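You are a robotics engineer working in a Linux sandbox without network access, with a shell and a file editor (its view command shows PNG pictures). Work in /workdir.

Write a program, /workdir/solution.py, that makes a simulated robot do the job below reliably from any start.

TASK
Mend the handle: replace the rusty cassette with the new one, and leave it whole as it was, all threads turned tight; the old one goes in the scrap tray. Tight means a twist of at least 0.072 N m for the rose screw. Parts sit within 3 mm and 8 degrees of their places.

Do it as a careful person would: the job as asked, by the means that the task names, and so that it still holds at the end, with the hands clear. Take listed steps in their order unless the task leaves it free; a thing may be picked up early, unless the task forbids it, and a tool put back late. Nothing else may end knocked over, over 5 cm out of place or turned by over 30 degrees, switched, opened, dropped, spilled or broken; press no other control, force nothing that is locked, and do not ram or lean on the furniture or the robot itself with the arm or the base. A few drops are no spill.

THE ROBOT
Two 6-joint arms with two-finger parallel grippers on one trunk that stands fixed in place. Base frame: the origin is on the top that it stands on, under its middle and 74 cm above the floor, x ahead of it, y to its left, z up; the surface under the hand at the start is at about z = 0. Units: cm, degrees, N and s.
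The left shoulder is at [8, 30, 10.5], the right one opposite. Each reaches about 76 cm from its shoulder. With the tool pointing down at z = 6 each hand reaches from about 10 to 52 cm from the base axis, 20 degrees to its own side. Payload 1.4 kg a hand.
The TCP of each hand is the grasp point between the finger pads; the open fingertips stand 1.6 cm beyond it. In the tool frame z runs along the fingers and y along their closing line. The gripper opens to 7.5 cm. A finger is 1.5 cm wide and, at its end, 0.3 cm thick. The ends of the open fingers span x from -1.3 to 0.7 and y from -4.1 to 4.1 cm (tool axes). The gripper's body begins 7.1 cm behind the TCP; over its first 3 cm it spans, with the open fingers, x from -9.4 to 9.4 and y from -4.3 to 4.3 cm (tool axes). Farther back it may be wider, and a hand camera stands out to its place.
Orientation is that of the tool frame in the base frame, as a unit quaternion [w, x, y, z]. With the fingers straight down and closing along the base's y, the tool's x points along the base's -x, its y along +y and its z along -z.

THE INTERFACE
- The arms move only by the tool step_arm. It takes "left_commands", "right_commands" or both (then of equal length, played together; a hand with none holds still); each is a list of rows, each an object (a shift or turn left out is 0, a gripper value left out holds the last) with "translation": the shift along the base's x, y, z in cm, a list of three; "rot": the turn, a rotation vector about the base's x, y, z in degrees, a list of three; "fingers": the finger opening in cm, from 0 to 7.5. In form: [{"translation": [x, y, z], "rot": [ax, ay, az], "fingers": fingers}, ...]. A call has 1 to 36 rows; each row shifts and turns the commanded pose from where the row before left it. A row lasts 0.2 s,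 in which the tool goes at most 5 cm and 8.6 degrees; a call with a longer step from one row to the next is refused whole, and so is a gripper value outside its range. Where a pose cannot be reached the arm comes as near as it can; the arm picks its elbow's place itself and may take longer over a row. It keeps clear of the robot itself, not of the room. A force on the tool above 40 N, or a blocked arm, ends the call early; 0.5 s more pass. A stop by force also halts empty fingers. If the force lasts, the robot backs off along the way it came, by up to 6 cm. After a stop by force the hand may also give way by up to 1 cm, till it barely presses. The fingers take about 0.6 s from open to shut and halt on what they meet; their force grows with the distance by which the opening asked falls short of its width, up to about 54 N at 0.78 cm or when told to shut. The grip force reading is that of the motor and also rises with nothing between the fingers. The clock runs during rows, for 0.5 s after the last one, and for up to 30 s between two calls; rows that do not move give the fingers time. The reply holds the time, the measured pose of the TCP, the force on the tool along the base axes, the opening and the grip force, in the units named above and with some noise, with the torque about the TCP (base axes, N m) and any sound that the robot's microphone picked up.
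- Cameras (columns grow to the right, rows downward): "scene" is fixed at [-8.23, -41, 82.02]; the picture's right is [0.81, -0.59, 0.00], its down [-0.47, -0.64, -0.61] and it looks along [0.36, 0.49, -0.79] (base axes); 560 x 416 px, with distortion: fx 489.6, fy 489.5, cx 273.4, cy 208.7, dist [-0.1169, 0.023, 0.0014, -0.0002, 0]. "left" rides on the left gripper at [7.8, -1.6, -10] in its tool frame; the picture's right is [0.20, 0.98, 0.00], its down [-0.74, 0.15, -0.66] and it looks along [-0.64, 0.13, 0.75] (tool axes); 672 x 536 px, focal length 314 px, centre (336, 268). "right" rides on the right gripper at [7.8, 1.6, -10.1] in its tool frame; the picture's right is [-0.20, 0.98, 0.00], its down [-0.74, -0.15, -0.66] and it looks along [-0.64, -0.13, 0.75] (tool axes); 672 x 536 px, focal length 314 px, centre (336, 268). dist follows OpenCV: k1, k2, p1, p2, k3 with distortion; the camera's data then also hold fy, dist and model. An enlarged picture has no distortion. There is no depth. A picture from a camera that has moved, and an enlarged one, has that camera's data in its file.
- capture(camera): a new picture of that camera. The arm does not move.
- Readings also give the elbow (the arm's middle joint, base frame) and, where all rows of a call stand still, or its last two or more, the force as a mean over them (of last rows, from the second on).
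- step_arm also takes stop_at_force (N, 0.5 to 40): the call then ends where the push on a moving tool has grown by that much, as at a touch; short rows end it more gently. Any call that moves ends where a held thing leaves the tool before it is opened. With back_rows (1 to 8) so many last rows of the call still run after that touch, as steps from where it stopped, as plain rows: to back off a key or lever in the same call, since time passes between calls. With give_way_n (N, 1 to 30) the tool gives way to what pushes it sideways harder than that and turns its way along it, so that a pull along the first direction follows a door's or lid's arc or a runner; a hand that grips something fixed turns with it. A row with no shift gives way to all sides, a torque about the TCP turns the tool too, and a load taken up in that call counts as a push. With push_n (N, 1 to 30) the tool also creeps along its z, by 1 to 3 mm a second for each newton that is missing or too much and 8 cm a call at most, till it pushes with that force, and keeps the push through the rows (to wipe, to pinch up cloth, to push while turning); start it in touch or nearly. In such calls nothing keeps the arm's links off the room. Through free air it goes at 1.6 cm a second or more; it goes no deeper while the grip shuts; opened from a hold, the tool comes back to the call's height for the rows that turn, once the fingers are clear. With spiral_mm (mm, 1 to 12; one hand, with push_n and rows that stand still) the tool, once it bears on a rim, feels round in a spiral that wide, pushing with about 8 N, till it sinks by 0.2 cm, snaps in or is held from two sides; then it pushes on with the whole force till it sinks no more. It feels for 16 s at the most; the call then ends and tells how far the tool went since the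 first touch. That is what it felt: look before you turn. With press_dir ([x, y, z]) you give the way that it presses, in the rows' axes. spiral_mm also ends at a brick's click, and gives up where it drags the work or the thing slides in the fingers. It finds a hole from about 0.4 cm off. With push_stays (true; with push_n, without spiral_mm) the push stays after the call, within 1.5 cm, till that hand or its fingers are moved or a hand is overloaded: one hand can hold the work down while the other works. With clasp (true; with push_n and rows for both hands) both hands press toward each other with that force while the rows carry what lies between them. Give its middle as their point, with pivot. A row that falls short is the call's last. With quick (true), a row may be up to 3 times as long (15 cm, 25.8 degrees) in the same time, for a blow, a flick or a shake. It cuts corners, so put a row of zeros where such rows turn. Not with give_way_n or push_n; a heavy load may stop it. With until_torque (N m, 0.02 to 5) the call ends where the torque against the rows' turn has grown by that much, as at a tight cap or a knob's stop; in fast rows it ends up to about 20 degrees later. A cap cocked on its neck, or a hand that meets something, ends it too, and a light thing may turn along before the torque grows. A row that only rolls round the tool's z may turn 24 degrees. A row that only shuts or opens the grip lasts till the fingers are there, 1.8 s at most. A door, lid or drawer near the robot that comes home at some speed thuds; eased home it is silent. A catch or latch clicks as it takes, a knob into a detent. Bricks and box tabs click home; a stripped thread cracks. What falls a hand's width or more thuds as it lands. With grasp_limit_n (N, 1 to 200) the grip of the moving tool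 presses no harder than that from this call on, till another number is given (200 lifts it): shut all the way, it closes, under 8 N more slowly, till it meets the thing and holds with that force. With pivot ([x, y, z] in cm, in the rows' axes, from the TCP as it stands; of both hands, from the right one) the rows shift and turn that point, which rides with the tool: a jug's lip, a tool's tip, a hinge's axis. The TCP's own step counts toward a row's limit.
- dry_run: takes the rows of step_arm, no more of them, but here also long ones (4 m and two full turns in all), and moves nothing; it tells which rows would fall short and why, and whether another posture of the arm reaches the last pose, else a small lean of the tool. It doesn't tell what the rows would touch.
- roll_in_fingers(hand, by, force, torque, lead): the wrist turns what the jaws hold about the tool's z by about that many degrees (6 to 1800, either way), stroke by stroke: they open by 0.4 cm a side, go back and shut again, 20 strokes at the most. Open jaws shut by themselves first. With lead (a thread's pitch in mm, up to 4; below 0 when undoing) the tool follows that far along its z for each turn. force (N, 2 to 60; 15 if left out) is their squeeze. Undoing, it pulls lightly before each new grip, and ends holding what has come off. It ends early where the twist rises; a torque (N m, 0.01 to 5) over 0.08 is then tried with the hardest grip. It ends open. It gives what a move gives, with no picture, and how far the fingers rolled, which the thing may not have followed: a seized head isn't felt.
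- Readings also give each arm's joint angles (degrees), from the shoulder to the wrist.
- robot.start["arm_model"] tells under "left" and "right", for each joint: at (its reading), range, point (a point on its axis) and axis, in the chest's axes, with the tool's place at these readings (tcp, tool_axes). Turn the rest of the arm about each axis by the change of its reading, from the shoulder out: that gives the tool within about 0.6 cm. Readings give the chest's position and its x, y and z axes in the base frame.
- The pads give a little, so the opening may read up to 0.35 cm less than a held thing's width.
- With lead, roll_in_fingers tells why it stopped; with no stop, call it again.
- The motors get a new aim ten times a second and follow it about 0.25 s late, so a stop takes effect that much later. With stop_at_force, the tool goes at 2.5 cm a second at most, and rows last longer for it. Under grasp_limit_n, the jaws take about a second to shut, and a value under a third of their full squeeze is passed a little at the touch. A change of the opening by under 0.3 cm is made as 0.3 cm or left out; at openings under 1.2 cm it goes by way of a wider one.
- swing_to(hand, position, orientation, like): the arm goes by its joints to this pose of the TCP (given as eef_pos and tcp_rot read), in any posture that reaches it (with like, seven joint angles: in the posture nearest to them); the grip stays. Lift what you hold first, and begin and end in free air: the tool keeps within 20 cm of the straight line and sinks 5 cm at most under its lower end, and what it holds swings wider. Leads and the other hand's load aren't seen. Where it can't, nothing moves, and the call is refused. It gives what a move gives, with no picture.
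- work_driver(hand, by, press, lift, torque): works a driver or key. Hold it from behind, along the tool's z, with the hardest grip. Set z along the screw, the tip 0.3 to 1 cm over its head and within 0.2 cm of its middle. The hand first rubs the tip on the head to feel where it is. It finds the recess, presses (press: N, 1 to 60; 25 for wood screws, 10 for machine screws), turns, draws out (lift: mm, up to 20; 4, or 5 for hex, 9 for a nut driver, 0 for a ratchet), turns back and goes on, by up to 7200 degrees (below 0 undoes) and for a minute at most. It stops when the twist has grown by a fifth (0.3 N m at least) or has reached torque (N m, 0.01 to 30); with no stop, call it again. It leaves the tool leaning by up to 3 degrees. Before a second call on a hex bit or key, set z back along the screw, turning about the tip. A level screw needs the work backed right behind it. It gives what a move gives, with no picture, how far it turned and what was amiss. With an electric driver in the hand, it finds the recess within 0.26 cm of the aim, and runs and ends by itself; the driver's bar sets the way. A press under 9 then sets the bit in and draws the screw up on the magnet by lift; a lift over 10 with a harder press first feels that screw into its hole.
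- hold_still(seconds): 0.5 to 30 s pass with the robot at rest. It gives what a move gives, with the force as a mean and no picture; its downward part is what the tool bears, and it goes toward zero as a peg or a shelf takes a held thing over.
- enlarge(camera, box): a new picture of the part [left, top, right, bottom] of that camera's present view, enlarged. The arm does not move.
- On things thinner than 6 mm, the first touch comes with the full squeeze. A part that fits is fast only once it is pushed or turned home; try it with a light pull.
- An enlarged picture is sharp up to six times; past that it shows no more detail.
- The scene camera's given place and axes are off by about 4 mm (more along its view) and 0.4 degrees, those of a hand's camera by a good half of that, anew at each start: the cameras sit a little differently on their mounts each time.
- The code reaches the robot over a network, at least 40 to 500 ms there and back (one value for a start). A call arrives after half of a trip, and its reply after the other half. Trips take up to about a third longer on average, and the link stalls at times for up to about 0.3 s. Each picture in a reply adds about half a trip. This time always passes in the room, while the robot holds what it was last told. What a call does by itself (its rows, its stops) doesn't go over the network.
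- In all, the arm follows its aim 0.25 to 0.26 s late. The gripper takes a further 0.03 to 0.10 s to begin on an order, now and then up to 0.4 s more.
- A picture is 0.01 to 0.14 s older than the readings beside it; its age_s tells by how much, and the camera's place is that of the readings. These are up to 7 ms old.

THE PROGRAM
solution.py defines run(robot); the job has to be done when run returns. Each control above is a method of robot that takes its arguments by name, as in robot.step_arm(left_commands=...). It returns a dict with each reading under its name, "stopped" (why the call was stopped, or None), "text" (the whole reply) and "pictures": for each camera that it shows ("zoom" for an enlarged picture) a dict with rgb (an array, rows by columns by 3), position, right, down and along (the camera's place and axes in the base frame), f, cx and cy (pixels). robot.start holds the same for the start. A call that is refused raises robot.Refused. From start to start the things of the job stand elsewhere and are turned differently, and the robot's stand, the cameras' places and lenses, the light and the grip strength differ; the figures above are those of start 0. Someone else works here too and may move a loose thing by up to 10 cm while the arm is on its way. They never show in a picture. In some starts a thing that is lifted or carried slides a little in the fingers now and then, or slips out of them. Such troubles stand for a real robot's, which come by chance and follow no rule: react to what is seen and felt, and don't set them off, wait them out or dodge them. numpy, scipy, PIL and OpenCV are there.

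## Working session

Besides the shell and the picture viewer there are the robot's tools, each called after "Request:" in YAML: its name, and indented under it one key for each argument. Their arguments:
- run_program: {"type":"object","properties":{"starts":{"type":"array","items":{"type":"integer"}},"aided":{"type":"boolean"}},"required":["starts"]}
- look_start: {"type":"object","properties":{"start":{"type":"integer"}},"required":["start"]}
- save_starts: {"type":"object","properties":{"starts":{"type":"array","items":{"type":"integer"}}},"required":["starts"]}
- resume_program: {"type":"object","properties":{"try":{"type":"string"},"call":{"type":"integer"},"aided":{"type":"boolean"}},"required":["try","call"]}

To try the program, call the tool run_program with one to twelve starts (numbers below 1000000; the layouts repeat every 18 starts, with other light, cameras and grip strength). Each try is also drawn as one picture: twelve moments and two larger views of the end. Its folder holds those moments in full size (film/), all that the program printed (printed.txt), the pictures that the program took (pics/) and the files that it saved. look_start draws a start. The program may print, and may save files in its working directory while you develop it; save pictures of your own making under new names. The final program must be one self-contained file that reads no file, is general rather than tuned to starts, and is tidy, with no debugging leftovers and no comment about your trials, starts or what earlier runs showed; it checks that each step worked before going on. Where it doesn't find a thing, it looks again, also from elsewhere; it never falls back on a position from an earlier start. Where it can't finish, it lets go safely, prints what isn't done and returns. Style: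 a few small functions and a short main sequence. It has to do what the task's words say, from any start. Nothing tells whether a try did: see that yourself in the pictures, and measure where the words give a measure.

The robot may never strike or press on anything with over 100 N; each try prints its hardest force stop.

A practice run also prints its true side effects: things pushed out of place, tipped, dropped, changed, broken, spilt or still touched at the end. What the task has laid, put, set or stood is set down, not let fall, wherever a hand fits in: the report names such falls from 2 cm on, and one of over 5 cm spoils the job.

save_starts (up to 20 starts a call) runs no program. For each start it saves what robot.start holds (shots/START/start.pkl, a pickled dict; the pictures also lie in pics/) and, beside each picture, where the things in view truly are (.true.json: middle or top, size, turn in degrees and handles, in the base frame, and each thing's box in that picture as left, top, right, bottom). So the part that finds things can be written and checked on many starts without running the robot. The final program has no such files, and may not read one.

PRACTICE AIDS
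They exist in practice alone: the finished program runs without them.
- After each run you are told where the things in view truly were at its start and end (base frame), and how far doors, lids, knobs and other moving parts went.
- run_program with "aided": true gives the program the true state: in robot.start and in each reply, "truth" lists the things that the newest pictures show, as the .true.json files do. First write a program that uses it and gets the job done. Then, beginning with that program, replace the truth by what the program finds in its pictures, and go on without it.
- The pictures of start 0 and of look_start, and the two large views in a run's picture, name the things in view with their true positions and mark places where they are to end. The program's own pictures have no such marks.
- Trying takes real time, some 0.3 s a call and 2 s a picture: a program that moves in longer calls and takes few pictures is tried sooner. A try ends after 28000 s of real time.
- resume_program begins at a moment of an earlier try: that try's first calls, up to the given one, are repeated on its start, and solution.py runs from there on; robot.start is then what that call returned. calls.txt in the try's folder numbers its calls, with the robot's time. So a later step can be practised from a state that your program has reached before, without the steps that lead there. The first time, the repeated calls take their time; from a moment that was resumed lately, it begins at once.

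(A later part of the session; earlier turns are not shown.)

```bash
cd /workdir; cat src/4_job.py
```

```text
# ---------------------------------------------------------------- the things

# Table, door, latch, tabs, screw stand and spindle.
FIXED = [(np.eye(4), *solid) for solid in [
    (0, 0, 0, 0, 200, 0), (-7, 7, -6, 15, 0, DOOR_TOP), (-1.5, 1.5, -7.6, -6, 0, 3), (-9.4, 9.4, 3, 6, 0, 1),
    (7.5, 14.5, -15.5, -12.5, .3, 1.9), (-.4, .4, -.4, .4, 0, SPINDLE_TOP)]]
FINGER = np.array([[x, thick * side, z] for z, thick, back, front in [
    (1.6, .35, -.6, .6), (.4, .6, -1.5, .7), (-1, 1.1, -2.8, 1), (-2.5, 1.8, -4, 1.5), (-4, 2.5, -5, 2)]
    for x in np.linspace(back, front, 5) for side in (0, 1)])
BODY = grid(np.linspace(-4.5, 9.4, 15), np.linspace(-4.3, 4.3, 9), [-7.1])
CAMERA = np.array([7.8, 0, -10])
NARROW, WIDE = 1.45, 3      # openings round a screw: between strokes, and at first
ABOVE_SCREW = PLATE_TOP + 1.3   # the fingertips' height between two strokes
SLIPS = [pose([0, 0, out]) @ about(np.array([0, 0, 1.2]), [0, tip, 0])   # how a part may have moved in the fingers
         for out in (0, .7, 1.4) for tip in (0, -6, 6, -12, 12, -20, 20)]
SPINDLE_PLAY, HANGS = .04, 2.1  # the plate's play each way, and how far the screws' tips hang under its middle
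PUSH = .35                  # aimed so far beyond its play, the plate lies against the spindle
PLAY_OPEN = 1.4             # the fingers come round a part with so much to spare


def near(A, B, period, within=.3):
    """Whether two poses are the same, to so much on the spindle and twice that elsewhere."""
    return (norm((A - B)[:3, 3]) < within * (1 if on_spindle(B) else 3)
            and abs(wrap(yaw_of(A) - yaw_of(B), period)) < (8 if on_spindle(B) else 16))


def hand_points(opening):
    finger = FINGER + [0, opening / 2, 0]
    return np.r_[finger, finger * [1, -1, 1], BODY]


def clear(points, solids, margin=.25):
    return not any(((outside(apply(inv(T), points), *box) < radius + margin) & (points[:, 2] < top + .05)).any()
                   for T, *box, radius, top in solids)


def way_out(T):
    """How far a part at T has to go straight up to be free."""
    return SPINDLE_TOP + .4 - T[2, 3] if on_spindle(T) else 3


def grasp(part, yaw, lean):
    """The tool's pose in the part's frame."""
    return pose([0, 0, part.tip + .55 * np.sin(np.radians(lean))], down(yaw, lean)) @ pose([0, 0, -TIP])


def spots(places, z, yaws=range(0, 360, 30)):
    return [flat(x, y, z, yaw) for x, y in places for yaw in yaws]


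def corners():
    """Places on the door's corners where the plate's screws hang free on both sides."""
    inward = np.sign(DOOR.mean(0) - DOOR)
    return [flat(*(corner + .56 * way), heading(way) + turn) for corner, way in zip(DOOR, inward) for turn in (0, 180)]


def retried(work):
    """Lets work on a screw begin anew from above when it fails."""
    def tries(job, *args):
        for _ in range(3):
            try:
                return work(job, *args)
            except Failed as trouble:
                print(f"A screw: {trouble}.")
                job.hand.grip(max(job.hand.width, NARROW))
                job.hand.rise(11)
        raise Failed("a screw could not be turned")
    return tries


# ---------------------------------------------------------------- the work

class Job:
    def __init__(self, robot):
        self.robot = robot
        self.hands = [Hand(robot, side) for side in ("left", "right")]
        self.hand = self.hands[1]   # the one at work
        self.load = None        # the part that it was last to move
        self.held = None        # that part's pose in the tool's frame while it is held
        *self.parts, self.tray = handle_parts()
        self.lever, self.cover, self.plate, self.rusty, self.new = self.parts
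        for part in self.parts[:4]:
            part.T = part.mounted()[0]
        self.origin = None      # of the door's frame
        self.sighted = None     # the yaw at a screw for which the hand's errors are known
        self.tried = []         # poses of the tool that something was in the way of
        self.view = None        # the last close look

    # ---- hands

    def use(self, hand):
        if hand is not self.hand:
            self.hand.stand_aside()
        self.hand = hand

    def use_nearest(self, point):
        if self.held is None:
            self.use(min(self.hands, key=lambda hand: norm(point - hand.base[:2]) - 8 * (hand is self.hand)))

    def withdraw(self):
        """Sets down what is still held, lets go and takes the hand away."""
        if self.held is not None:
            with suppress(Failed):
                self.park(self.load)
        hand = self.hand
        if self.held is not None:
            hand.move(raised(hand.tool, -hand.tool[2, 3]), speed=.4, stop_at_force=8)
        hand.grip(min(7.5, hand.width + .7))
        with suppress(Failed):
            hand.rise(TRAVEL)
            hand.stand_aside()

    def look_at(self, point, turn=0, short=2):
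        """Takes the hand to where its camera looks down on the point."""
        hand = self.hand
        towards = np.r_[min(point[0], 12), point[1]] - hand.base[:2]
        spot = hand.base[:2] + unit(towards) * np.clip(norm(towards) - short, 15, 44)
        hand.travel(pose([*spot, 15], down(heading(towards) + turn, 8)))

    # ---- finding things

    def survey(self):
        """Finds the door, and lets each hand learn its errors by it."""
        scene = View(self.robot.start["pictures"]["scene"])
        self.origin = match_door(scene, grid(np.arange(15, 45, .7), np.arange(-35, 25, .7), [0], [0]))[:3, 3]
        print("door", self.origin, true_things("rose cover"))  #DEV
        for hand in self.hands:
            hand.origin = self.origin
        for hand in self.hands:
            self.use(hand)
            hand.grip(7.5)
            seen, tips = 0, [side for side in (1, -1) if not hand.sight_tip(side)]
            for turn, short in ((0, 4), (45, 2), (-45, 2), (20, 8), (-20, 0), (0, 10)):
                self.look_at([0, 4.5], turn, short)
                seen += hand.sight_door(first=not seen)
                tips = [side for side in tips if not hand.sight_tip(side)]
                if seen >= 3 and not tips:
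                    break
            print("   tips left", tips, hand.error[MOUNT])  #DEV
            if not seen:
                raise Failed(f"the {hand.side} hand does not see the door")

    def close_look(self, part, guesses, reach=1, turn=10):
        """The part's pose near one of the guesses by an enlarged picture, or None."""
        self.view = view = self.hand.zoom(apply(guesses[0], np.concatenate(part.bodies)), reach + .3)
        found = part.measure(view, guesses, reach, turn)
        report(self, part, view, guesses[0], found)  #DEV
        return found if found is not None and found[2, 3] > min(T[2, 3] for T in guesses) - .8 else None

    def spot(self, part):
        """Looks for the part from where the hand is. Tells whether it was found."""
        view, known = self.hand.look(), part.T is not None
        report(self, part, view, None, None)  #DEV
        guesses = part.likely(view, resting(part, self.origin, yaw_of(part.T) if known else 0))
        if known:
            guesses = [T for T in (part.T, *part.mounted()[:1]) if view.shows(view.project(T[:3, 3]))] + guesses
        for T in guesses:
            T = self.close_look(part, [T], 1.2, 44 if part is self.plate else 90)
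            if T is not None and not any(norm((other.T - T)[:3, 3]) < .5 and abs(other.radius - part.radius) < .2
                                         for other in self.others(part)):
                part.T = T
                return True
        return False

    def find(self, part):
        """Looks for the part where it was or seems to be, then all over the table."""
        scene = View(self.robot.capture(camera="scene")["pictures"]["scene"])
        scene.T = pose(-self.origin) @ scene.T
        hints = [T[:2, 3] for T in (part.T, *part.likely(scene, resting(part, self.origin))[:1]) if T is not None]
        table = grid([16, 28, 40], np.arange(-40, 40, 14)) - self.origin[:2]
        for point in hints + sorted(table, key=lambda point: norm(point - (hints + [0])[0])):
            self.use_nearest(point)
            self.look_at(point)
            self.hand.sight_door()
            if self.spot(part):
                return
        raise Failed(f"the {part.name} cannot be found")

    def locate(self, part):
        T = self.close_look(part, [part.T])
        if T is None:
            raise Failed("it is not where it was")
        part.T = T

    def see_held(self, part):
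        """Notes how the part truly sits in the fingers."""
        T = self.close_look(part, [self.hand.tool @ slip @ self.held for slip in SLIPS])
        if T is not None:
            self.held = inv(self.hand.tool) @ T

    # ---- planning

    def others(self, part):
        return [other for other in self.parts if other is not part and other.T is not None]

    def solids(self, part):
        """What stands in the way of a hand that moves the part."""
        pole = (pose(-self.origin), 0, 0, 0, 0, 5.5, 99)
        walls = [] if self.tray.T is None else [(self.tray.T, *box, .1, self.tray.height) for box in (
            (-6, 6, 5, 5), (-6, 6, -5, -5), (6, 6, -5, 5), (-6, -6, -5, 5))]
        return FIXED + [pole] + walls + [other.solid() for other in self.others(part)]

    def parking(self, part):
        """The free places on the door at which the part can be left."""
        if part is self.lever:
            places = spots([(-5.6, -7.6), (5.6, -7.6)], .8, [0])
        elif part is self.plate:
            places = corners()
        else:
            places = spots([(4, 7), (-4, 7), (0, 11.8)], DOOR_TOP, range(0, 360, 30))
        body = part.band(-9, 0, .4)
        for room in (5, 2, 0):  # for the hand that takes the new cassette
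            solids = [(other.T, *other.box, other.radius + room * (other is self.new), 99)
                      for other in self.others(part) if not on_spindle(other.T)]
            if free := [place for place in places if clear(apply(place, body), solids, .5)]:
                return free
        raise Failed("there is no room for it")

    def cost(self, hand, tool):
        """The effort of a pose of the tool, which is more where it was tried in vain."""
        return hand.effort(tool) + 6 * sum(norm((tool - tried)[:3, 3]) < 1 and norm(tool[:, 0] - tried[:, 0]) < .4
                                           for tried in self.tried)

    def usable(self, hand, part, T, G, spare=1):
        """Whether the hand, with the grasp G, can take the part up from T or leave it there."""
        tool = T @ G
        farther = pose(spare * np.r_[unit(tool[:2, 3] - hand.base[:2]), 0]) @ tool
        lift = TRAVEL - tool[2, 3] if part is self.plate else way_out(T)
        return (clear(apply(tool, hand_points(2 * part.radius + PLAY_OPEN)), self.solids(part), .3 * spare)
                and norm(apply(tool, CAMERA)[:2] - hand.base[:2]) > 9 + spare
                and hand.reaches(tool) and hand.reaches(raised(farther, lift)))

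    def plans(self, part, T, places):
        """The hands and grasps that can take a part from T to one of the places, the easiest first."""
        for lean in (0, 7, 14, 21, 28):
            ways = [(hand, grasp(part, yaw, lean)) for hand in self.hands for yaw in part.yaws]
            for hand, G in sorted(ways, key=lambda way: self.cost(way[0], T @ way[1]) + min(
                    way[0].effort(place @ way[1]) for place in places)):
                if self.usable(hand, part, T, G) and any(self.usable(hand, part, place, G) for place in places):
                    yield hand, G

    def stops(self, part, places):
        """The places, and then spots on the door from which a new grip takes the part to one of them."""
        yield places
        for spot in self.parking(part):
            if next(self.plans(part, spot, places), None):
                yield [spot]

    def choose_grasp(self, part, places):
        for goals in self.stops(part, places):
            for way in self.plans(part, part.T, goals):
                return way
        raise Failed("no hand can take it where it has to go")

    def choose_place(self, part, places):
        G = inv(self.held)
        for goals in chain(self.stops(part, places), [self.parking(part)]):
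            for place in sorted(goals, key=lambda place: self.cost(self.hand, place @ G)):
                if self.usable(self.hand, part, place, G, spare=0):
                    return place
        raise Failed("the hand cannot put it down anywhere")

    # ---- moving parts

    def bring(self, part, places):
        """Takes the part to one of the places(), through whatever happens to it on the way."""
        self.load, self.tried, laid = part, [], False
        for _ in range(10):
            try:
                if self.held is None:
                    if (laid or part in (self.rusty, self.new)) and any(near(part.T, T, part.period) for T in places()):
                        return
                    self.pick(part, places())
                if self.held is not None:
                    laid = False
                    self.put(part, self.choose_place(part, places()))
                    laid = True
            except Failed as trouble:
                print(f"The {part.name}: {trouble}.")
                self.recover(part)
                if isinstance(trouble, Stuck) and part is self.plate:
                    for y in SCREWS:
                        self.undo(y, 2)
        raise Failed(f"the {part.name} could not be moved")

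    def park(self, part):
        self.bring(part, lambda: self.parking(part))

    def mount(self, part):
        self.bring(part, part.mounted)

    def scrap(self, part):
        def places():
            middle = self.tray.T[:2, 3]
            return spots([middle + 1.3 * unit(hand.base[:2] - middle) for hand in self.hands], .4)

        self.bring(part, places)

    def holds(self, part):
        return self.held is not None and abs(self.hand.width - 2 * part.radius) < .5

    def recover(self, part):
        """Comes straight up, and looks for the part unless it is still in the fingers."""
        hand = self.hand
        hand.step([{}] * 4)
        if not self.holds(part):
            self.held = None
            hand.grip(min(7.5, 2 * part.radius + PLAY_OPEN))
        hand.rise(11)
        if self.held is None:
            self.find(part)

    def pick(self, part, places):
        """Takes the part up, unless it turns out to lie otherwise than was planned for."""
        hand, G = self.choose_grasp(part, places)
        print("PLAN", part.name, hand.side, "yaw", round(yaw_of(part.T @ G)), "lean", round(180 - tilt_of(G)), TRUTH.get("t"), "call", TRUTH.get("n"))  #DEV
        self.use(hand)
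        self.tried.append(part.T @ G)
        hand.travel(raised(part.T @ G, way_out(part.T)), fingers=min(7.5, 2 * part.radius + PLAY_OPEN))
        self.tried.pop()
        hand.sight_door()
        expected = part.T
        self.locate(part)
        if not near(part.T, expected, part.period, .4):
            return
        goal = part.T @ G
        hand.settle(raised(goal, min(way_out(part.T), part.height + .3)), .12)
        self.lower(goal, .3)
        hand.settle(goal)
        hand.grip(0)
        print("   gripped", hand.width, hand.force, (inv(goal) @ hand.tool)[:3, 3])  #DEV
        self.held = inv(G)
        if not self.holds(part):
            raise Failed("it is not between the fingers")
        if part is self.plate and on_spindle(part.T):   # held in a corner, it takes both screws up in a known place
            hand.move(pose([PUSH, PUSH, .1]) @ goal)
            hand.move(pose([PUSH, PUSH, 1.2]) @ goal, speed=.25, stop_at_force=15)
        for force in (40, 40) if part.snaps else (15, 25):
            if hand.move(raised(goal, way_out(part.T)), speed=.8, stop_at_force=force) or not self.holds(part):
                break
        else:
            hand.move(goal, speed=.4, stop_at_force=8)
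            self.held = None
            raise Stuck("it does not come off")
        print("   lifted", hand.width, hand.force, (inv(raised(goal, way_out(part.T))) @ hand.tool)[:3, 3])  #DEV
        if not self.holds(part):
            raise Failed("it has slipped out of the fingers")

    def lower(self, goal, slack, beyond=0):
        """Goes down to the goal. A stop on the way may be the joints' friction, so it tries again."""
        for force in (8, 8, 12):
            self.hand.move(raised(goal, -beyond), speed=.4, stop_at_force=force)
            print("   lowered", self.hand.force, (self.hand.tool - goal)[:3, 3], rotvec(self.hand.tool[:3, :3] @ goal[:3, :3].T))  #DEV
            if (self.hand.tool - goal)[2, 3] < slack:
                return
        self.tried.append(goal)
        raise Failed("something is in the way down")

    def put(self, part, place):
        hand = self.hand
        print("   to", place[:3, 3], round(yaw_of(place)), "yaw", round(yaw_of(place @ inv(self.held))), TRUTH.get("t"), "call", TRUTH.get("n"))  #DEV
        hand.travel(raised(place, way_out(place) + .5) @ inv(self.held))
        hand.sight_door()
        if part is self.rusty and place[2, 3] < DOOR_TOP:
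            self.check_tray()
        self.see_held(part)
        goal = place @ inv(self.held)
        if not self.holds(part) or not self.usable(hand, part, place, inv(self.held), spare=-.5):
            raise Failed("it has slid in the fingers")
        hand.settle(raised(goal, way_out(place) - .1 if on_spindle(place) else 2), .05)
        if part is self.plate and on_spindle(place):
            goal = self.lower_screws(place)
        if part.snaps and on_spindle(place):
            self.snap_home(goal)
        else:
            self.lower(goal, .25 if on_spindle(place) else .8, beyond=.2)
            hand.move(raised(goal, max(0, (hand.tool - goal)[2, 3])))
        part.T, self.held = place, None
        hand.grip(min(7.5, 2 * part.radius + PLAY_OPEN))
        hand.move(raised(goal, way_out(place)))
        self.locate(part)
        if part is self.plate and on_spindle(place) and not all(self.stands(LOOSE_TOP)):
            raise Failed("a screw has missed its thread")

    def lower_screws(self, place):
        """Lowers the plate till its screws are in their threads. Gives the tool's goal.

        Pushed against a corner of the spindle it has no play, and a slight turn swings the tips into line.
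        """
        hand, push = self.hand, None
        self.lower(raised(place, 3) @ inv(self.held), .3)
        for height in (2.2, 1.6, 1.1):
            self.see_held(self.plate)
            first, second = screw_heads(self.view, hand.tool @ self.held, TIGHT_TOP - self.plate.seat)
            if not norm(first - second) < .7:
                raise Failed("its screws do not hang right")
            yaw, off = np.clip(np.degrees((first - second)[0] / np.ptp(SCREWS)), -5, 5), place[:3, :3] @ (first + second) / 2
            push = -np.sign(off) * [1, 1, 0] if push is None else push
            x, y, _ = np.clip(np.degrees((off + push * SPINDLE_PLAY * (1 - abs(yaw) / 6)) / HANGS), -3, 3)
            print("   own", first[:2], second[:2], "yaw", round(yaw, 1), "push", push[:2], "tilt", np.r_[-y, x])  #DEV
            goal = pose(PUSH * push) @ about(place[:3, 3] + [0, 0, .4], [-y, x, 0]) @ place @ flat(0, 0, 0, yaw) @ inv(self.held)
            self.lower(raised(goal, height), .3)
            hand.turn_to(goal)
        self.close_look(self.plate, [hand.tool @ self.held]); dump("last", hand, hand.look(), goal=goal, held=self.held, push=push); screws(hand, "drop", True)  #DEV
        hand.move(raised(goal, .15), speed=1)
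        dump("down", hand, hand.look(), goal=goal, held=self.held, push=push)  #DEV
        return goal

    def check_tray(self):
        """Makes sure that the tray is still under the hand."""
        expected = self.tray.T
        found = self.close_look(self.tray, [expected])
        if found is not None:
            self.tray.T = found
        elif not self.spot(self.tray):
            self.find(self.tray)
        if not near(self.tray.T, expected, 180):
            raise Failed("the tray has moved")

    def snap_home(self, goal):
        """Presses harder and harder till the part is heard to snap."""
        hand = self.hand
        hand.heard = ""
        self.lower(goal, .8, beyond=.2)
        for depth in np.arange(1, 3, .3):
            pressed = hand.move(raised(goal, -depth), speed=.2)
            print("   pressed", hand.force, (hand.tool - goal)[:3, 3], hand.width)  #DEV
            if "snap" in hand.heard or not pressed:
                break
        hand.move(raised(hand.tool, .1))
        if "snap" not in hand.heard:
            raise Failed("it does not snap home")

    # ---- screws

    def choose_stroke(self, y):
        """Takes the hand that can turn farthest at the screw. Gives the yaws of its stroke to the left."""
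        def stroke(hand):
            runs = groupby(range(-88, 89, 8), lambda yaw: hand.reaches(at_screw(y * 1.4, yaw, ABOVE_SCREW)))
            return max((list(run) for reached, run in runs if reached), key=len, default=[])

        self.use(max(self.hands, key=lambda hand: len(stroke(hand)) + 2 * (hand is self.hand)))
        yaws = stroke(self.hand)
        if len(yaws) < 4:
            raise Failed("no hand reaches the screws")
        return steps(yaws[0], yaws[-1])

    def feel_plate(self, y, yaw):
        """Lowers the fingers round the screw. Gives the height at which they touch the plate."""
        hand, self.sighted = self.hand, None
        hand.travel(at_screw(y, yaw, SPINDLE_TOP + 1.5), fingers=WIDE)
        hand.sight_door()
        way = [hand.within_reach(at_screw(y, yaw, z)) for z in (SPINDLE_TOP + .3, 7.6)]
        hand.follow(way, speed=.5, stop_at_force=10)
        hand.settle(way[-1], .05)
        hand.move(at_screw(y, yaw, PLATE_TOP + .4), speed=.3, stop_at_force=8)
        hand.move(at_screw(y, yaw, PLATE_TOP - .5), speed=.1, stop_at_force=4)
        print("   touch", hand.force, hand.tool[:3, 3])  #DEV
        if abs(hand.tool[2, 3] - TIP - PLATE_TOP) > .3:
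            raise Failed("the fingers do not come down round the screw")
        return hand.tool[2, 3] - TIP

    def stroke(self, y, yaws, z, pace=25, **options):
        """Grips the screw with the tips at height z and turns it through the yaws. Tells whether it held it."""
        hand = self.hand
        self.roll_back(y, yaws[0])
        if self.sighted != yaws[0]:
            hand.sight_door()
            hand.settle(at_screw(y, yaws[0], ABOVE_SCREW))
        rows = hand.rows([at_screw(y, yaws[0], z)], .8) + [{}, {"fingers": 0}]
        turn = [at_screw(y, yaw, z) for yaw in yaws[1:]]
        if pace > 8:
            hand.step(rows + hand.rows(turn, turn=pace) + [{}], quick=True)
        elif hand.step(rows + [{}]):
            hand.step(hand.rows(turn, turn=pace) + [{}], **options)
        print("    ", (hand.tool - at_screw(y, 0, z))[:3, 3], round(z, 2), hand.force, hand.twist, hand.width, TRUTH["t"])  #DEV
        self.sighted = yaws[0] if .55 < hand.width < 1 else None
        return self.sighted is not None

    def roll_back(self, y, yaw):
        """Lets go and turns to the yaw, above the screw and away from the spindle."""
        hand = self.hand
        yaws, goal = steps(wrap(yaw_of(hand.tool) - 90 * np.sign(y)), yaw), at_screw(y, yaw, ABOVE_SCREW)
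        rows = [{"fingers": max(hand.width, NARROW)}] + hand.rows([at_screw(y * 1.05, yaws[0], ABOVE_SCREW)]) + [{}]
        rows += hand.rows([at_screw(y * 1.4, yaw, ABOVE_SCREW) for yaw in yaws[1:]], turn=25)
        hand.step(rows + hand.rows([goal]) + [{"fingers": NARROW}], quick=True)
        print("  | back", (hand.tool - goal)[:3, 3], hand.force, end="")  #DEV
        if norm((hand.tool - goal)[:3, 3]) > .2 or abs((inv(goal) @ hand.tool)[1, 3]) > .12:
            hand.settle(goal, .1)

    def spin(self, y, yaws, level, out, turns):
        """Turns a screw that stands out by so many turns. After a missed grip it starts from square on."""
        way, misses = np.sign(yaws[-1] - yaws[0]), 0
        while turns > 0:
            stroke = yaws[np.argmax(abs(yaws) < 52):] if out < .3 or misses else yaws
            if self.stroke(y, stroke, level + np.clip(PITCH * out, 0, .3)):
                turns, out, misses = turns - np.ptp(stroke) / 360, out + way * np.ptp(stroke) / 360, 0
            elif (misses := misses + 1) > 2:
                raise Failed("the fingers have lost the screw")

    def leave_screw(self, y, yaws):
        self.roll_back(y, square_on(yaws))
        way = [self.hand.within_reach(at_screw(y * 1.4, square_on(yaws), z)) for z in (7, 10)]
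        self.hand.follow(way, stop_at_force=15)

    def stands(self, top):
        """For each screw, whether it is seen upright in its hole with its top at that height."""
        self.use_nearest(np.zeros(2))
        self.hand.travel(pose([-2, 0, 13], down(0)))
        self.hand.sight_door()
        view = self.hand.zoom([[0, y, top] for y in SCREWS], 1.5)
        dump("heads", self.hand, view, top=top, plate=np.eye(4))  #DEV
        offsets = screw_heads(view, np.eye(4), top)
        print("HEADS", top, offsets); screws(self.hand, "truly", True)  #DEV
        return [norm(offset) < .12 for offset in offsets]

    @retried
    def undo(self, y, turns=THREAD + 1.4):
        yaws = self.choose_stroke(y)
        print("SCREW", y, self.hand.side, yaws[0], yaws[-1], TRUTH.get("t"), "call", TRUTH.get("n"))  #DEV
        self.spin(y, yaws, self.feel_plate(y, square_on(yaws)), 0, turns)
        self.leave_screw(y, yaws)

    @retried
    def tighten(self, y):
        """Runs the screw down, and turns on till the fingers slip."""
        yaws = self.choose_stroke(y)[::-1]
        print("SCREW", y, self.hand.side, yaws[0], yaws[-1], TRUTH.get("t"), "call", TRUTH.get("n"))  #DEV
        level = self.feel_plate(y, square_on(yaws))
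        self.spin(y, yaws, level, THREAD - .3, THREAD - 1)
        firm, stops = yaws[np.argmax(abs(yaws) < 52):], 0
        for _ in range(int(4 * 360 / np.ptp(firm))):
            held = self.stroke(y, firm, level + .05, pace=8, until_torque=1.6 * TIGHT)
            stops = stops + 1 if held and self.hand.stopped else 0
            if stops == 2:
                break
        else:
            raise Failed("the screw does not get tight")
        self.stroke(y, firm[:4], level + .05, pace=5)
        self.leave_screw(y, yaws)
        if not self.stands(TIGHT_TOP)[SCREWS.index(y)]:
            raise Failed("the screw's head is not down on the plate")


def square_on(yaws):
    return np.clip(0, yaws.min() + 12, yaws.max() - 12)


def steps(a, b):
    return np.linspace(a, b, int(abs(b - a) / 24) + 2)


def at_screw(y, yaw, z):
    """The tool with its tips at height z round a screw. At yaw 0 the fingers' slim side faces the spindle."""
    return pose([0, y, z + TIP], down(90 * np.sign(y) + yaw))


def run(robot):
    robot = Spy(robot)  #DEV
    job = Job(robot)
    STATE["job"] = job  #DEV
    plan = [
        ("find the door", job.survey),
        ("find the new cassette", job.find, job.new),
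        ("find the scrap tray", job.find, job.tray),
        ("pull off the lever", job.park, job.lever),
        ("pull off the cover", job.park, job.cover),
        ("undo the first screw", job.undo, SCREWS[0]),
        ("undo the second screw", job.undo, SCREWS[1]),
        ("lift off the plate", job.park, job.plate),
        ("scrap the rusty cassette", job.scrap, job.rusty),
        ("fit the new cassette", job.mount, job.new),
        ("fit the plate", job.mount, job.plate),
        ("tighten the first screw", job.tighten, SCREWS[0]),
        ("tighten the second screw", job.tighten, SCREWS[1]),
        ("press on the cover", job.mount, job.cover),
        ("press on the lever", job.mount, job.lever)]
    for done, (_, step, *things) in enumerate(plan):
        try:
            step(*things)
        except (Failed, robot.Refused) as trouble:
            print(f"Not done, as {trouble}: " + ", ".join(name for name, *_ in plan[done:]) + ".")
            break
    job.withdraw()
```

```bash
cd /workdir; cat src/3_hand.py
```

```text
# ---------------------------------------------------------------- the arms

JOINTS = [0, 1, 3, 4, 5, 6]
SPARE = [2, 2, 2, 2, 2, 6]  # kept from the joints' ends
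# How far the readings may be off: joints, camera mount, base, sag and wrist, which last, and the
# play of the tool's pose, which changes with the posture.
DOUBT = np.r_[1, .7, 1.2, 3, 3, 4, [.17] * 3, [.2] * 3, 1.5, 1.5, .7, .5, [.3] * 3, [.06] * 3, [.2] * 3]
MOUNT, PLAY = slice(6, 12), slice(19, 25)
TRAVEL = 13.6               # at this height of the TCP, hand and load clear everything


class Hand:
    """One arm, which learns from its camera how far its readings are from the truth."""

    def __init__(self, robot, side):
        self.robot, self.side = robot, side
        model, chest = robot.start["arm_model"][side], np.array(robot.start["chest position"])
        self.axis, self.point, self.zero, self.range = (
            np.array(model[key])[JOINTS] for key in ("axis", "point", "at", "range"))
        self.point = self.point + chest
        axes = Rotation.from_matrix(np.transpose(model["tool_axes"])).as_matrix()
        self.rest = pose(model["tcp"] + chest, axes)
        self.origin = np.zeros(3)
        self.error, self.cov, self.learnt_at = np.zeros(len(DOUBT)), np.diag(DOUBT ** 2), np.zeros(6)
        self.heard = ""
        self.take(robot.start)
        self.aim = self.read
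        self.wide = self.view(robot.start["pictures"][side])

    def take(self, reply):
        w, x, y, z = reply[self.side + "_tcp_rot"]
        self.read = pose(reply[self.side + "_eef_pos"], Rotation.from_quat([x, y, z, w]).as_matrix())
        self.q = np.array(reply[self.side + "_joint angles"])[JOINTS]
        self.width = reply[self.side + "_grip_width"]
        self.force = np.array(reply.get(self.side + "_mean force", reply[self.side + "_force"]))
        self.twist = reply[self.side + "_moment"][2]
        self.heard += str(reply.get("heard", ""))
        self.stopped = reply.get("stopped")
        self.reply = reply  #DEV

    def chain(self, q):
        """The tool's pose at these joint angles, and each joint's axis and place."""
        T, axes, points = np.eye(4), [], []
        for axis, point, turn in zip(self.axis, self.point, q - self.zero):
            axes.append(T[:3, :3] @ axis)
            points.append(apply(T, point))
            T = T @ about(point, axis * turn)
        return T @ self.rest, np.array(axes), np.array(points)

    def joints(self, read):
        """The joint angles for a pose, or None."""
        q, azimuth = self.zero.copy(), heading(read[:3, 3] - self.point[0])
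        q[0], q[5] = azimuth * self.axis[0, 2], wrap(yaw_of(read) - azimuth) * self.axis[5, 2]
        for _ in range(12):
            T, axes, points = self.chain(q)
            miss = np.r_[read[:3, 3] - T[:3, 3], rotvec(read[:3, :3] @ T[:3, :3].T)]
            if abs(miss).max() < .01:
                return q
            J = np.r_[np.radians(np.cross(axes, T[:3, 3] - points)).T, axes.T]
            step = np.linalg.solve(J.T @ J + 1e-6 * np.eye(6), J.T @ miss)
            q = q + step * min(1, 25 / abs(step).max())
        return None

    def fading(self, q):
        keep = np.ones(len(DOUBT))
        keep[PLAY] = np.exp(-norm((q - self.learnt_at) * [1, 1, 1, 1, 1, .2]) / 15)
        return keep

    def true(self, read, q, error=None):
        """Where the tool truly is when it reads so."""
        e = self.error * self.fading(q) if error is None else error
        _, axes, points = self.chain(q)
        turns = e[:6].copy()
        turns[1] += e[15] * (norm(points[3, :2] - points[0, :2]) / 35 - 1)
        T = pose(e[12:15] - self.origin)
        for axis, point, turn in zip(axes, points, turns):
            T = T @ about(point, axis * turn)
        T = T @ pose(e[16:19] @ [axes[4], np.cross(axes[5], axes[4]), axes[5]]) @ read
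        return pose(T[:3, 3] + e[19:22], rot(e[22:25]) @ T[:3, :3])

    @property
    def tool(self):
        return self.true(self.read, self.q)

    @property
    def base(self):
        return self.point[0] - self.origin

    def order(self, goal):
        """The reading at which the tool truly is at the goal, and its joint angles or None."""
        read, q = pose(self.origin) @ goal, self.q
        for _ in range(2):
            read = read @ inv(self.true(read, q)) @ goal
            q = self.joints(read)
            if q is None:
                return read, None
        return read @ inv(self.true(read, q)) @ goal, q

    def reaches(self, goal):
        q = self.order(goal)[1]
        return q is not None and q[2] > 20 and np.all(np.minimum(q - self.range[:, 0], self.range[:, 1] - q) > SPARE)

    def effort(self, goal):
        """Grows with the reach and with the wrist's roll."""
        out = goal[:2, 3] - self.base[:2]
        return norm(out) / 2 + abs(wrap(yaw_of(goal) - heading(out))) / 15

    def within_reach(self, goal):
        """The goal, leant outward as far as the arm needs that."""
        x, y = unit(goal[:2, 3] - self.base[:2])
        for lean in range(0, 46, 3):
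            leant = about(goal[:3, 3], [lean * y, -lean * x, 0]) @ goal
            if self.reaches(leant):
                return leant
        raise Failed(f"the {self.side} hand cannot reach {goal[:3, 3].round(1)}")

    def hover(self, T, height):
        return self.within_reach(raised(T, height - T[2, 3]))

    # ---- moving

    def step(self, rows, **options):
        """Plays rows while the other hand holds its pose. Tells whether they ran to the end."""
        for i in range(0, len(rows), 36):
            commands = {side + "_commands": [{}] * len(rows[i:i + 36]) for side in ("left", "right")}
            commands[self.side + "_commands"] = rows[i:i + 36]
            reply = self.robot.step_arm(**commands, **options)
            self.take(reply)
            if self.stopped or "out of reach" in reply["text"]:
                print("   stop:", (reply["stopped"] or reply["text"].split("out of reach")[1].split("\n")[0])[:200 - 120 * bool(self.stopped)], self.tool[:3, 3])  #DEV
                self.aim = self.read
                return False
        return True

    def rows(self, goals, speed=2.5, turn=8.4):
        """The rows that lead straight from goal to goal."""
        rows = []
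        for goal in goals:
            read = self.order(goal)[0]
            rows += rows_between(self.aim, read, speed, turn)
            self.aim = read
        return rows

    def follow(self, goals, speed=2.5, **options):
        return self.step(self.rows(goals, speed) + [{}], **options)

    def travel(self, goal, fingers=None):
        """Up, across and down to the goal, leaning outward wherever the arm needs that."""
        goals = [self.within_reach(goal)]
        if norm((goal - self.tool)[:2, 3]) > 1.5 or abs(wrap(yaw_of(goal) - yaw_of(self.tool))) > 20:
            height = max(TRAVEL, goal[2, 3])
            a, b = (self.order(self.hover(T, height))[1] for T in (self.tool, goal))
            way = np.linspace(a, b, int(abs(b - a).max() / 24) + 2)
            goals = [self.hover(self.true(self.chain(q)[0], q), height) for q in way] + goals
        rows = self.rows(goals, 3)
        if fingers is not None:
            rows[len(rows) // 2]["fingers"] = fingers
        if not self.step(rows + [{}]):
            raise Failed(f"the {self.side} hand was stopped on its way")

    def move(self, goal, **options):
        return self.follow([goal], **options)

    def settle(self, goal, within=.07):
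        """In free air: takes out what the soft joints have left of the way to the goal."""
        read = self.order(goal)[0]
        rows = rows_between(self.aim, read)
        self.aim = read
        if norm(rows[0]["translation"]) > .03 or norm(rows[0]["rot"]) > .2:
            self.step(rows + [{}])
        for gain in (.9, .7, .6):
            shift, turn = read[:3, 3] - self.read[:3, 3], rotvec(read[:3, :3] @ self.read[:3, :3].T)
            if norm(shift) < within and norm(turn) < .7:
                break
            self.step(rows_between(pose(), nudge(gain * np.r_[shift, turn])) + [{}])

    def rise(self, height):
        self.move(self.hover(self.tool, max(height, self.tool[2, 3])), speed=.8)

    def stand_aside(self):
        """Folds the arm to its own side, where it is out of the other's way."""
        self.travel(flat(*self.base[:2], 0, 40 * np.sign(self.point[0, 1])) @ pose([24, 0, 15], down(0)), fingers=7.5)

    def grip(self, opening):
        self.step([{"fingers": opening}, {}, {}])

    # ---- seeing

    def view(self, picture):
        view = View(picture)
        view.mount = inv(self.read) @ view.T
        view.T = self.camera(view)
        return view

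    def camera(self, view):
        return self.tool @ view.mount @ nudge(self.error[MOUNT])

    def look(self):
        self.wide = self.view(self.robot.capture(camera=self.side)["pictures"][self.side])
        return self.wide

    def zoom(self, points, margin):
        """An enlarged picture of the points and so many cm round them."""
        wide, points = self.wide, np.reshape(points, (-1, 3))
        wide.T = self.camera(wide)
        pixels = np.clip(wide.project(points), 0, wide.size)
        span = np.ptp(pixels, axis=0) + 2 * margin * wide.scale(points.mean(0))
        half = wide.size / 2 * np.clip(max(span / wide.size), 1 / 6, .9)
        middle = np.clip((pixels.min(0) + pixels.max(0)) / 2, half, wide.size - half)
        box = [int(round(edge)) for edge in np.r_[middle - half, middle + half]]
        return self.view(self.robot.enlarge(camera=self.side, box=box)["pictures"]["zoom"])

    def learn(self, view, misfit):
        """Kalman update of the arm's errors by misfit(tool, camera), unless that is implausible."""
        keep = self.fading(self.q)
        root = np.linalg.cholesky(self.cov * np.outer(keep, keep) + np.diag(DOUBT ** 2 * (1 - keep ** 2) + 1e-10))

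        def residuals(z):
            error = self.error * keep + root @ z
            tool = self.true(self.read, self.q, error)
            return np.r_[misfit(tool, tool @ view.mount @ nudge(error[MOUNT])), z]

        fit = least_squares(residuals, np.zeros(len(DOUBT)), method="lm", ftol=1e-3)
        self.cost = fit.cost  #DEV
        if fit.cost > 14:
            return False
        self.error, self.learnt_at = self.error * keep + root @ fit.x, self.q
        self.cov = root @ inv(fit.jac.T @ fit.jac) @ root.T
        view.T = self.camera(view)
        return True

    def sight_door(self, first=False):
        """Corrects the arm's errors by the door's edges. Tells whether enough of them were seen."""
        view = self.look()
        before = self.tool  #DEV
        if first:
            view.T = inv(match_door(view, grid(*[np.arange(-5, 5, .5)] * 2, [0], [-8, -4, 0, 4, 8]))) @ view.T
        edges = door_edges(view, 24 if first else 10)
        for kept in [edges] + [edges[:i] + edges[i + 1:] for i in range(len(edges))]:
            if len(kept) >= (3 if first else 2) and self.learn(view, lambda _, camera: edge_misfit(camera, kept)):
                print("   door", self.side, len(kept), "of", len(edges), round(self.cost, 1), self.tool[:3, 3] - before[:3, 3], rotvec(self.tool[:3, :3] @ before[:3, :3].T))  #DEV
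                return True
        print("   door NOT SEEN", self.side, len(edges)); dump("nodoor", self, view)  #DEV
        return False

    def turn_to(self, goal):
        """Under a sideways load, which the readings do not show: turns the tool as the goal, by the door's edges."""
        view, tool = self.look(), self.tool
        edges = door_edges(view, 10)

        def residuals(x):
            camera = pose(x[:3]) @ about(tool[:3, 3], x[3:]) @ view.T
            return np.r_[edge_misfit(camera, edges) if edges else [], x / [.1, .1, .1, .4, .4, .4]]

        fit = least_squares(residuals, np.zeros(6), loss="soft_l1")
        turn = rotvec(goal[:3, :3] @ tool[:3, :3].T) - fit.x[3:]
        print("   turn", len(edges), round(fit.cost, 1), "read", (tool - goal)[:3, 3], "bend", fit.x, "turn", turn, self.force); dump("turn", self, view, goal=goal); self.turn = turn  #DEV
        self.step(rows_between(pose(), nudge(np.r_[0, 0, 0, turn])))

    def sight_tip(self, side):
        """Corrects the camera's place on the hand by one fingertip."""
        corner = np.array([.57, side * (self.width / 2 + .15), TIP])
        view = self.zoom(apply(self.tool, corner), 0)
        pixel = fingertip(view)
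        dump("tip", self, view)  #DEV
        return pixel is not None and self.learn(
            view, lambda tool, camera: (view.project(apply(tool, corner), camera) - pixel) / 2.5)


def rows_between(a, b, longest=4.5, widest=8.4):
    shift, turn = b[:3, 3] - a[:3, 3], rotvec(b[:3, :3] @ a[:3, :3].T)
    count = int(max(norm(shift) / longest, norm(turn) / widest)) + 1
    return [{"translation": (shift / count).tolist(), "rot": (turn / count).tolist()} for _ in range(count)]
```

```bash
cd /workdir; cat src/1_geo.py src/2_see.py src/dev.py src/dev_end.py x9.py
```

```text
"""Replace the rusty spring cassette of a door handle.

Lever and cover are pulled off, the screws are undone with the fingertips and travel in the rose
plate, the cassettes are swapped, and all is put back. Units are cm, degrees and N. Poses are 4x4
matrices in the door's frame: the base's axes, with the origin on the table under the spindle.
"""
from contextlib import suppress
from dataclasses import dataclass
from itertools import chain, groupby, islice

import cv2
import numpy as np
from numpy.linalg import inv, norm
from scipy import ndimage
from scipy.optimize import least_squares
from scipy.spatial.transform import Rotation

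DOOR_TOP, PLATE_TOP, SPINDLE_TOP = 3.5, 5.3, 8.5
DOOR = np.array([[-7, -6, DOOR_TOP], [7, -6, DOOR_TOP], [7, 15, DOOR_TOP], [-7, 15, DOOR_TOP]])
SCREWS = (1.8, -1.8)        # their places along y
PITCH, THREAD = .08, 6.6    # a screw's rise a turn, and its turns from tight to loose
TIGHT_TOP, LOOSE_TOP = 5.7, 6.2   # the height of a screw's top
TIP = 1.6                   # from the TCP to the fingertips
TIGHT = 0.072               # N m


class Failed(Exception):
    """A step did not work."""


class Stuck(Failed):
    """A part does not come off."""


# ---------------------------------------------------------------- geometry

def rot(vector):
    return cv2.Rodrigues(np.radians(np.asarray(vector, float)))[0]


def rotvec(R):
    return np.degrees(cv2.Rodrigues(R)[0].ravel())


def pose(p=(0, 0, 0), R=np.eye(3)):
    T = np.eye(4)
    T[:3, :3], T[:3, 3] = R, p
    return T


def flat(x, y, z, yaw=0):
    return pose([x, y, z], rot([0, 0, yaw]))


def nudge(x):
    return pose(x[:3], rot(x[3:6]))


def about(point, vector):
    R = rot(vector)
    return pose(point - R @ point, R)


def raised(T, dz):
    return pose([0, 0, dz]) @ T


def down(yaw, lean=0):
    """Fingers down, the camera looking toward yaw, and the fingers leaning that way."""
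    return rot([0, 0, yaw]) @ rot([0, -lean, 0]) @ np.diag([-1.0, 1, -1])


def apply(T, points):
    return np.asarray(points, float) @ T[:3, :3].T + T[:3, 3]


def unit(v):
    return v / np.maximum(norm(v, axis=-1, keepdims=True), 1e-9)


def wrap(angle, period=360):
    return (angle + period / 2) % period - period / 2


def heading(v):
    return np.degrees(np.arctan2(v[1], v[0]))


def yaw_of(T):
    return heading(T[:, 1]) - 90


def tilt_of(T):
    return np.degrees(np.arccos(np.clip(T[2, 2], -1, 1)))


def grid(*axes):
    return np.stack(np.meshgrid(*axes, indexing="ij"), -1).reshape(-1, len(axes))


def outside(points, x0, x1, y0, y1):
    """How far the points lie outside a rectangle, seen from above."""
    x, y = points[..., 0], points[..., 1]
    return np.hypot(x - np.clip(x, x0, x1), y - np.clip(y, y0, y1))


# ---------------------------------------------------------------- pictures

class View:
    """A picture with its camera's pose T; log holds the colours' logarithms."""

    def __init__(self, picture):
        u, _, vt = np.linalg.svd(np.transpose([picture["right"], picture["down"], picture["along"]]))
        self.T = pose(picture["position"], u @ vt)
        self.f, self.centre = picture["f"], np.array([picture["cx"], picture["cy"]]) - .5
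        rgb = np.ascontiguousarray(picture["rgb"])
        if picture.get("dist") is not None:
            K = np.array([[self.f, 0, self.centre[0]], [0, picture["fy"], self.centre[1]], [0, 0, 1]])
            rgb = cv2.undistort(rgb, K, np.array(picture["dist"], float))
        self.size = np.array(rgb.shape[1::-1])
        self.log = np.log(rgb.astype(np.float32) + 8)

    def project(self, points, camera=None):
        c = apply(inv(self.T if camera is None else camera), points)
        return self.centre + self.f * c[..., :2] / np.maximum(c[..., 2:], .5)

    def rays(self, pixels):
        xy = (np.asarray(pixels, float) - self.centre) / self.f
        return np.concatenate([xy, np.ones_like(xy[..., :1])], -1)

    def hit(self, pixels, z, camera=None):
        """Where the pixels' rays meet the plane at height z."""
        T = self.T if camera is None else camera
        rays = self.rays(pixels) @ T[:3, :3].T
        return T[:3, 3] + rays * (z - T[2, 3]) / rays[..., 2:]

    def shows(self, pixels, margin=3):
        return np.all((pixels > margin) & (pixels < self.size - 1 - margin), axis=-1)

    def scale(self, point):
        """Pixels a cm at the point."""
        return self.f / max(apply(inv(self.T), point)[2], 1)

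    def blurred(self, sigma):
        return cv2.GaussianBlur(self.log, (0, 0), sigma)


def sample(image, pixels):
    return np.concatenate([cv2.remap(image, rows, None, cv2.INTER_LINEAR, borderMode=cv2.BORDER_REPLICATE)
                           for rows in np.array_split(pixels.astype(np.float32), len(pixels) // 30000 + 1)])


def placed(points, places):
    """The points at each of the places (x, y, z, yaw)."""
    turned = (points[:, 0] + 1j * points[:, 1]) * np.exp(1j * np.radians(places[:, 3:]))
    return np.stack([turned.real, turned.imag, 0 * turned.real + points[:, 2]], -1) + places[:, None, :3]


def mean_at(view, image, points, places, unseen):
    """For each place, the image's mean over the points."""
    pixels = view.project(placed(points, places))
    return np.where(view.shows(pixels), sample(image, pixels), unseen).mean(1)


def match_door(view, places):
    """The place that best shows a white slab with a dark brown handle on it and none round it."""
    image = view.blurred(1)
    pale, light = image[..., 2] - image[..., 0], image[..., 1]
    bright = light > np.percentile(light, 60) - .7
    wood, white = np.percentile(pale[bright], [20, 97])
    slab = np.clip((pale - wood) / (white - wood) * 3 - 1, 0, 1).astype(np.float32) * bright
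    brown = (~bright & (pale < (wood + white) / 2)).astype(np.float32)
    table = (1 - slab) * np.where(bright, 1, .5).astype(np.float32)
    points = grid(np.arange(-8, 8.1, 2), np.linspace(-7, 16, 12), [DOOR_TOP])
    within = outside(points, -7, 7, -6, 15) == 0
    handle = np.r_[grid([-1.5, 0, 1.5], [-1.5, 0, 1.5], [6.1]), grid([0], np.arange(11), [9.8])]
    score = (mean_at(view, slab, points[within], places, .4) + mean_at(view, table, points[~within], places, .5)
             + .7 * mean_at(view, brown, handle, places, .2))
    return flat(*places[score.argmax()])


def door_edges(view, reach):
    """The edges of the door's top, each as (number, two rays through it, its doubt in pixels)."""
    image = view.blurred(.8)
    pixels = view.project(grid(np.linspace(-5, 5, 15), np.linspace(-4, 13, 21), [DOOR_TOP]))
    pixels = pixels[view.shows(pixels)]
    if len(pixels) < 10:
        return []
    colours = sample(image, pixels[None])[0]
    white = np.median(colours[colours[:, 2] >= np.percentile(colours[:, 2], 90) - .2], axis=0)
    edges = []
    for k in range(4):
        a, b = DOOR[k], DOOR[(k + 1) % 4]
        points = np.linspace(a, b, 100)[2:-2]
        points = points[view.shows(view.project(points), -reach / 2)]
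        pixels = view.project(points)
        if len(points) < 12 or norm(pixels[-1] - pixels[0]) < 30:
            continue
        normal = unit(pixels[-1] - pixels[0])[::-1] * [1, -1]
        normal *= np.sign(normal @ (view.project(points[0] + np.cross(b - a, [0, 0, .01])) - pixels[0]))
        face = np.mean((view.project(points - [0, 0, DOOR_TOP]) - pixels) @ normal)
        found = white_edge(view, image, white, pixels[0], pixels[-1], normal, reach, face > 4)
        if found is not None:
            edges.append((k, unit(view.rays(found)), .3 if face < 0 else 3 if face < 5 else .6))
    return edges


def white_edge(view, image, white, start, end, normal, reach, innermost):
    """Two pixels on the straight line near start-end at which the white ends, or None."""
    count = int(norm(end - start) / 3)
    base, offsets, each = np.linspace(start, end, count), np.arange(-reach - 6, reach + 7), np.arange(count)
    pixels = base[:, None] + offsets[:, None] * normal
    profile = sample(image, pixels)
    drop = -np.gradient(profile[..., 1:].mean(-1), axis=1)
    inner, outer = np.roll(profile, 3, 1), np.roll(profile, -4, 1)
    votes = (np.clip(drop / .03, 0, 1) * view.shows(pixels) * (outer[..., 0] > inner[..., 0] - .8)
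             * (abs(inner[..., 2] - inner[..., 0] - white[2] + white[0]) < .13) * (inner[..., 2] > white[2] - .6))
    ends = grid(*[np.arange(2 * reach + 1) + 6] * 2)
    lines = np.rint(np.linspace(ends[:, 0], ends[:, 1], count).T).astype(int)
    score = (votes * (1 + drop))[each, lines].sum(1)
    best, rivals = score.argmax(), score * np.all(ends < ends[score.argmax()] - 3, axis=1)
    if innermost and rivals.max() > score[best] / 2:
        best = rivals.argmax()
    near = lines[best][:, None] + np.arange(-2, 3)
    peak = near[each, drop[each[:, None], near].argmax(1)]
    before, at, after = (drop[each, peak + i] for i in (-1, 0, 1))
    offset = offsets[peak] + (before - after) / 2 / np.minimum(before - 2 * at + after, -1e-6)
    good = (votes[each, peak] > .4) & (at >= before) & (at >= after)
    for tolerance in (1.5, 1, .7, .7):
        if good.sum() < max(10, count / 6):
            return None
        line = np.polyfit(each[good], offset[good], 1)
        good &= abs(np.polyval(line, each) - offset) < tolerance
    along = each[good].mean() + each[good].std() * np.array([-1, 1])
    return start + np.outer(along / (count - 1), end - start) + np.outer(np.polyval(line, along), normal)


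def edge_misfit(camera, edges):
    return np.concatenate([rays @ camera[:3, :3].T @ unit(np.cross(DOOR[k] - camera[:3, 3], DOOR[(k + 1) % 4] - DOOR[k]))
                           * 314 / doubt for k, rays, doubt in edges])


def fingertip(view):
    """The pixel of the near corner of the dark finger in an enlarged picture, or None."""
    red = view.blurred(1.5)[..., 0]
    finger, ground = np.percentile(red, [8, 60])
    labels, _ = ndimage.label(red < .35 * finger + .65 * ground)
    if not labels[-1].any():
        return None
    rows, columns = np.nonzero(labels == np.bincount(labels[-1][labels[-1] > 0]).argmax())
    points = view.hit(np.c_[columns, rows], TIP, view.mount)
    front = points[:, 0].max()
    if not .3 < np.ptp(points[points[:, 0] > front - .4, 1]) < .85:
        return None
    return view.project([front, points[points[:, 0] > front - .06, 1].mean(), TIP], view.mount)


import pickle, copy, time
np.set_printoptions(precision=2, suppress=True, linewidth=200)
import builtins
def print(*a, **k):
    if "OFFLINE" in globals(): return builtins.print(*a, **k)
    with open("log.txt", "a") as f: builtins.print(*a, **k, file=f)
    if a and str(a[0]).startswith(("The ", "A screw", "Not done", "RESULT")): builtins.print(*a, **k)
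DUMPS = [0]
TRUTH = {}
def dump(name, hand, view, **more):
    DUMPS[0] += 1
    v = dict(view.__dict__); v["log"] = cv2.imencode(".png", np.rint(np.exp(view.log) - 8).clip(0, 255).astype(np.uint8))[1]
    v = {k: x for k, x in v.items() if k in ("T", "f", "centre", "size", "log", "mount")}
    pickle.dump(dict(view=v, tool=hand.tool, side=hand.side, width=hand.width, origin=hand.origin, error=hand.error, truth=TRUTH.get("now"), **more), open(f"d{DUMPS[0]:03d}_{name}.pkl", "wb"))
class Spy:
    def __init__(s, robot): s.r = robot; s.start = pickle.load(open(f'/workdir/runs/{RESUME[0]}/start.pkl', 'rb')) if RESUME else robot.start; pickle.dump(dict(s.start), open('start.pkl', 'wb')); s.Refused = robot.Refused; s.n = 0; TRUTH["start"] = robot.start.get("truth")
    def __getattr__(s, name):
        def call(**k):
            r = getattr(s.r, name)(**k); s.n += 1
            if "truth" in r and r.get("pictures"): TRUTH["now"] = r["truth"]; TRUTH.setdefault("last", {t["name"]: t for t in TRUTH["start"] or []}).update({t["name"]: t for t in r["truth"]})
            if r.get("heard"): print("   HEARD", r["heard"], "at", r.get("time_s"))
            if "time_s" in r: TRUTH["t"] = r["time_s"]
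            TRUTH["n"] = s.n
            return r
        return call
def true_things(word):
    return [(t["centre"], t["yaw"], t.get("tilt")) for t in TRUTH.get("now") or [] if word in t["name"] and "centre" in t]
STATE = {}
NAMES = {"lever": "door lever", "cover": "rose cover", "plate": "rose plate", "tray": "scrap tray"}
def spindle():
    c = [t for t in TRUTH["start"] if t["name"] == "rose cover"][0]["centre"]
    return np.array([c[0], c[1], 0])
def true_pose(name, truth=None):
    for t in truth or TRUTH.get("now") or []:
        if t["name"] == NAMES.get(name, name) and "centre" in t:
            T = flat(*(np.r_[t["centre"][:2], t["foot_top_z"][0]] - spindle()), t["yaw"] + (0 if name == "tray" else 90))
            return T @ pose([0, -4.93, 0]) if name == "lever" else T
RESUME = None   # (run folder, step)
def _checkpoints():
    depth, count = [0], [0]
    def wrap_(f):
        def g(job, *a, **k):
            if depth[0]: return f(job, *a, **k)
            count[0] += 1
            if RESUME and count[0] == 1:
                wides = {h.side: h.wide for h in job.hands}
                s = pickle.load(open(f"/workdir/runs/{RESUME[0]}/step{RESUME[1]:02d}.pkl", "rb"))
                for h, d in zip(job.hands, s["hands"]): h.__dict__.update(d)
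                for p, T in zip(job.parts + [job.tray], s["parts"]): p.T = T
                job.__dict__.update(s["job"]); job.hand = None if s["hand"] is None else job.hands[s["hand"]]
                TRUTH.update(s["truth"]); job.robot.n = TRUTH["n"]
                for h in job.hands: h.wide = wides[h.side]
            if RESUME and count[0] < RESUME[1]: return
            pickle.dump(dict(hands=[{k: v for k, v in h.__dict__.items() if k not in ("robot", "reply")} | {"wide": None} for h in job.hands], parts=[p.T for p in job.parts + [job.tray]], truth=TRUTH,
                job={k: v for k, v in job.__dict__.items() if k in ("origin", "held")}, hand=None if job.hand is None else job.hands.index(job.hand)), open(f"step{count[0]:02d}.pkl", "wb"))
            print(f"=== STEP {count[0]} {getattr(f, 'n', f.__name__)} after call {TRUTH.get('n')} t {TRUTH.get('t')}")
            depth[0] += 1
            try: return f(job, *a, **k)
            finally: depth[0] -= 1
        return g
    for n in ("survey", "find", "bring", "undo", "tighten"): setattr(Job, n, wrap_(getattr(Job, n)))
def report(job, part, view, T, found):
    true = true_pose(part.name) if TRUTH.get("start") else None
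    dump("wide" if T is None else "held" if job.held is not None and part is not job.tray else "locate", job.hand, view, part=part.name, T=T, found=found, true=true)
    if T is None: return
    show = lambda A: None if A is None else f"{A[:3, 3]} {yaw_of(A):.0f}"
    print("   see", part.name, show(T), "->", None if found is None else f"{(found - T)[:3, 3]} {rotvec(found[:3, :3] @ T[:3, :3].T).round(1)}", np.round(getattr(part, "share", 0), 2),
          "| err", None if found is None or true is None else f"{(found - true)[:3, 3].round(1)} {wrap(yaw_of(found) - yaw_of(true), part.period):.0f}", true_things(NAMES.get(part.name, part.name)) if found is None else "")
def screws(hand, note, pic=False):
    if not TRUTH.get("start"): return
    hand.zoom([0, 0, 5.5], 3.5)
    S = spindle()
    print(f"{note:14s}", [((np.array(t["centre"]) - S).round(2).tolist(), t["tilt"], t["foot_top_z"][0]) + ((t["yaw"],) if "screw" not in t["name"] or pic else ()) for t in TRUTH["now"] if t["name"] in ("rose screw", "rose plate", "new cassette")], hand.force)
_checkpoints()
_run = run
def run(robot):
    try: _run(robot); print("RESULT ended", TRUTH["t"])
    except Failed as e: print("RESULT failed", e, TRUTH["t"])
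    except Exception as e:
        import traceback
        print(traceback.format_exc()); print("RESULT CRASH", repr(e)[:100], TRUTH.get("t"))
_m = Job.mount
def mount(job, part):
    _m(job, part)
    if part is job.plate:
        for k in range(3):
            job.park(part); _m(job, part)
Job.mount = mount
```

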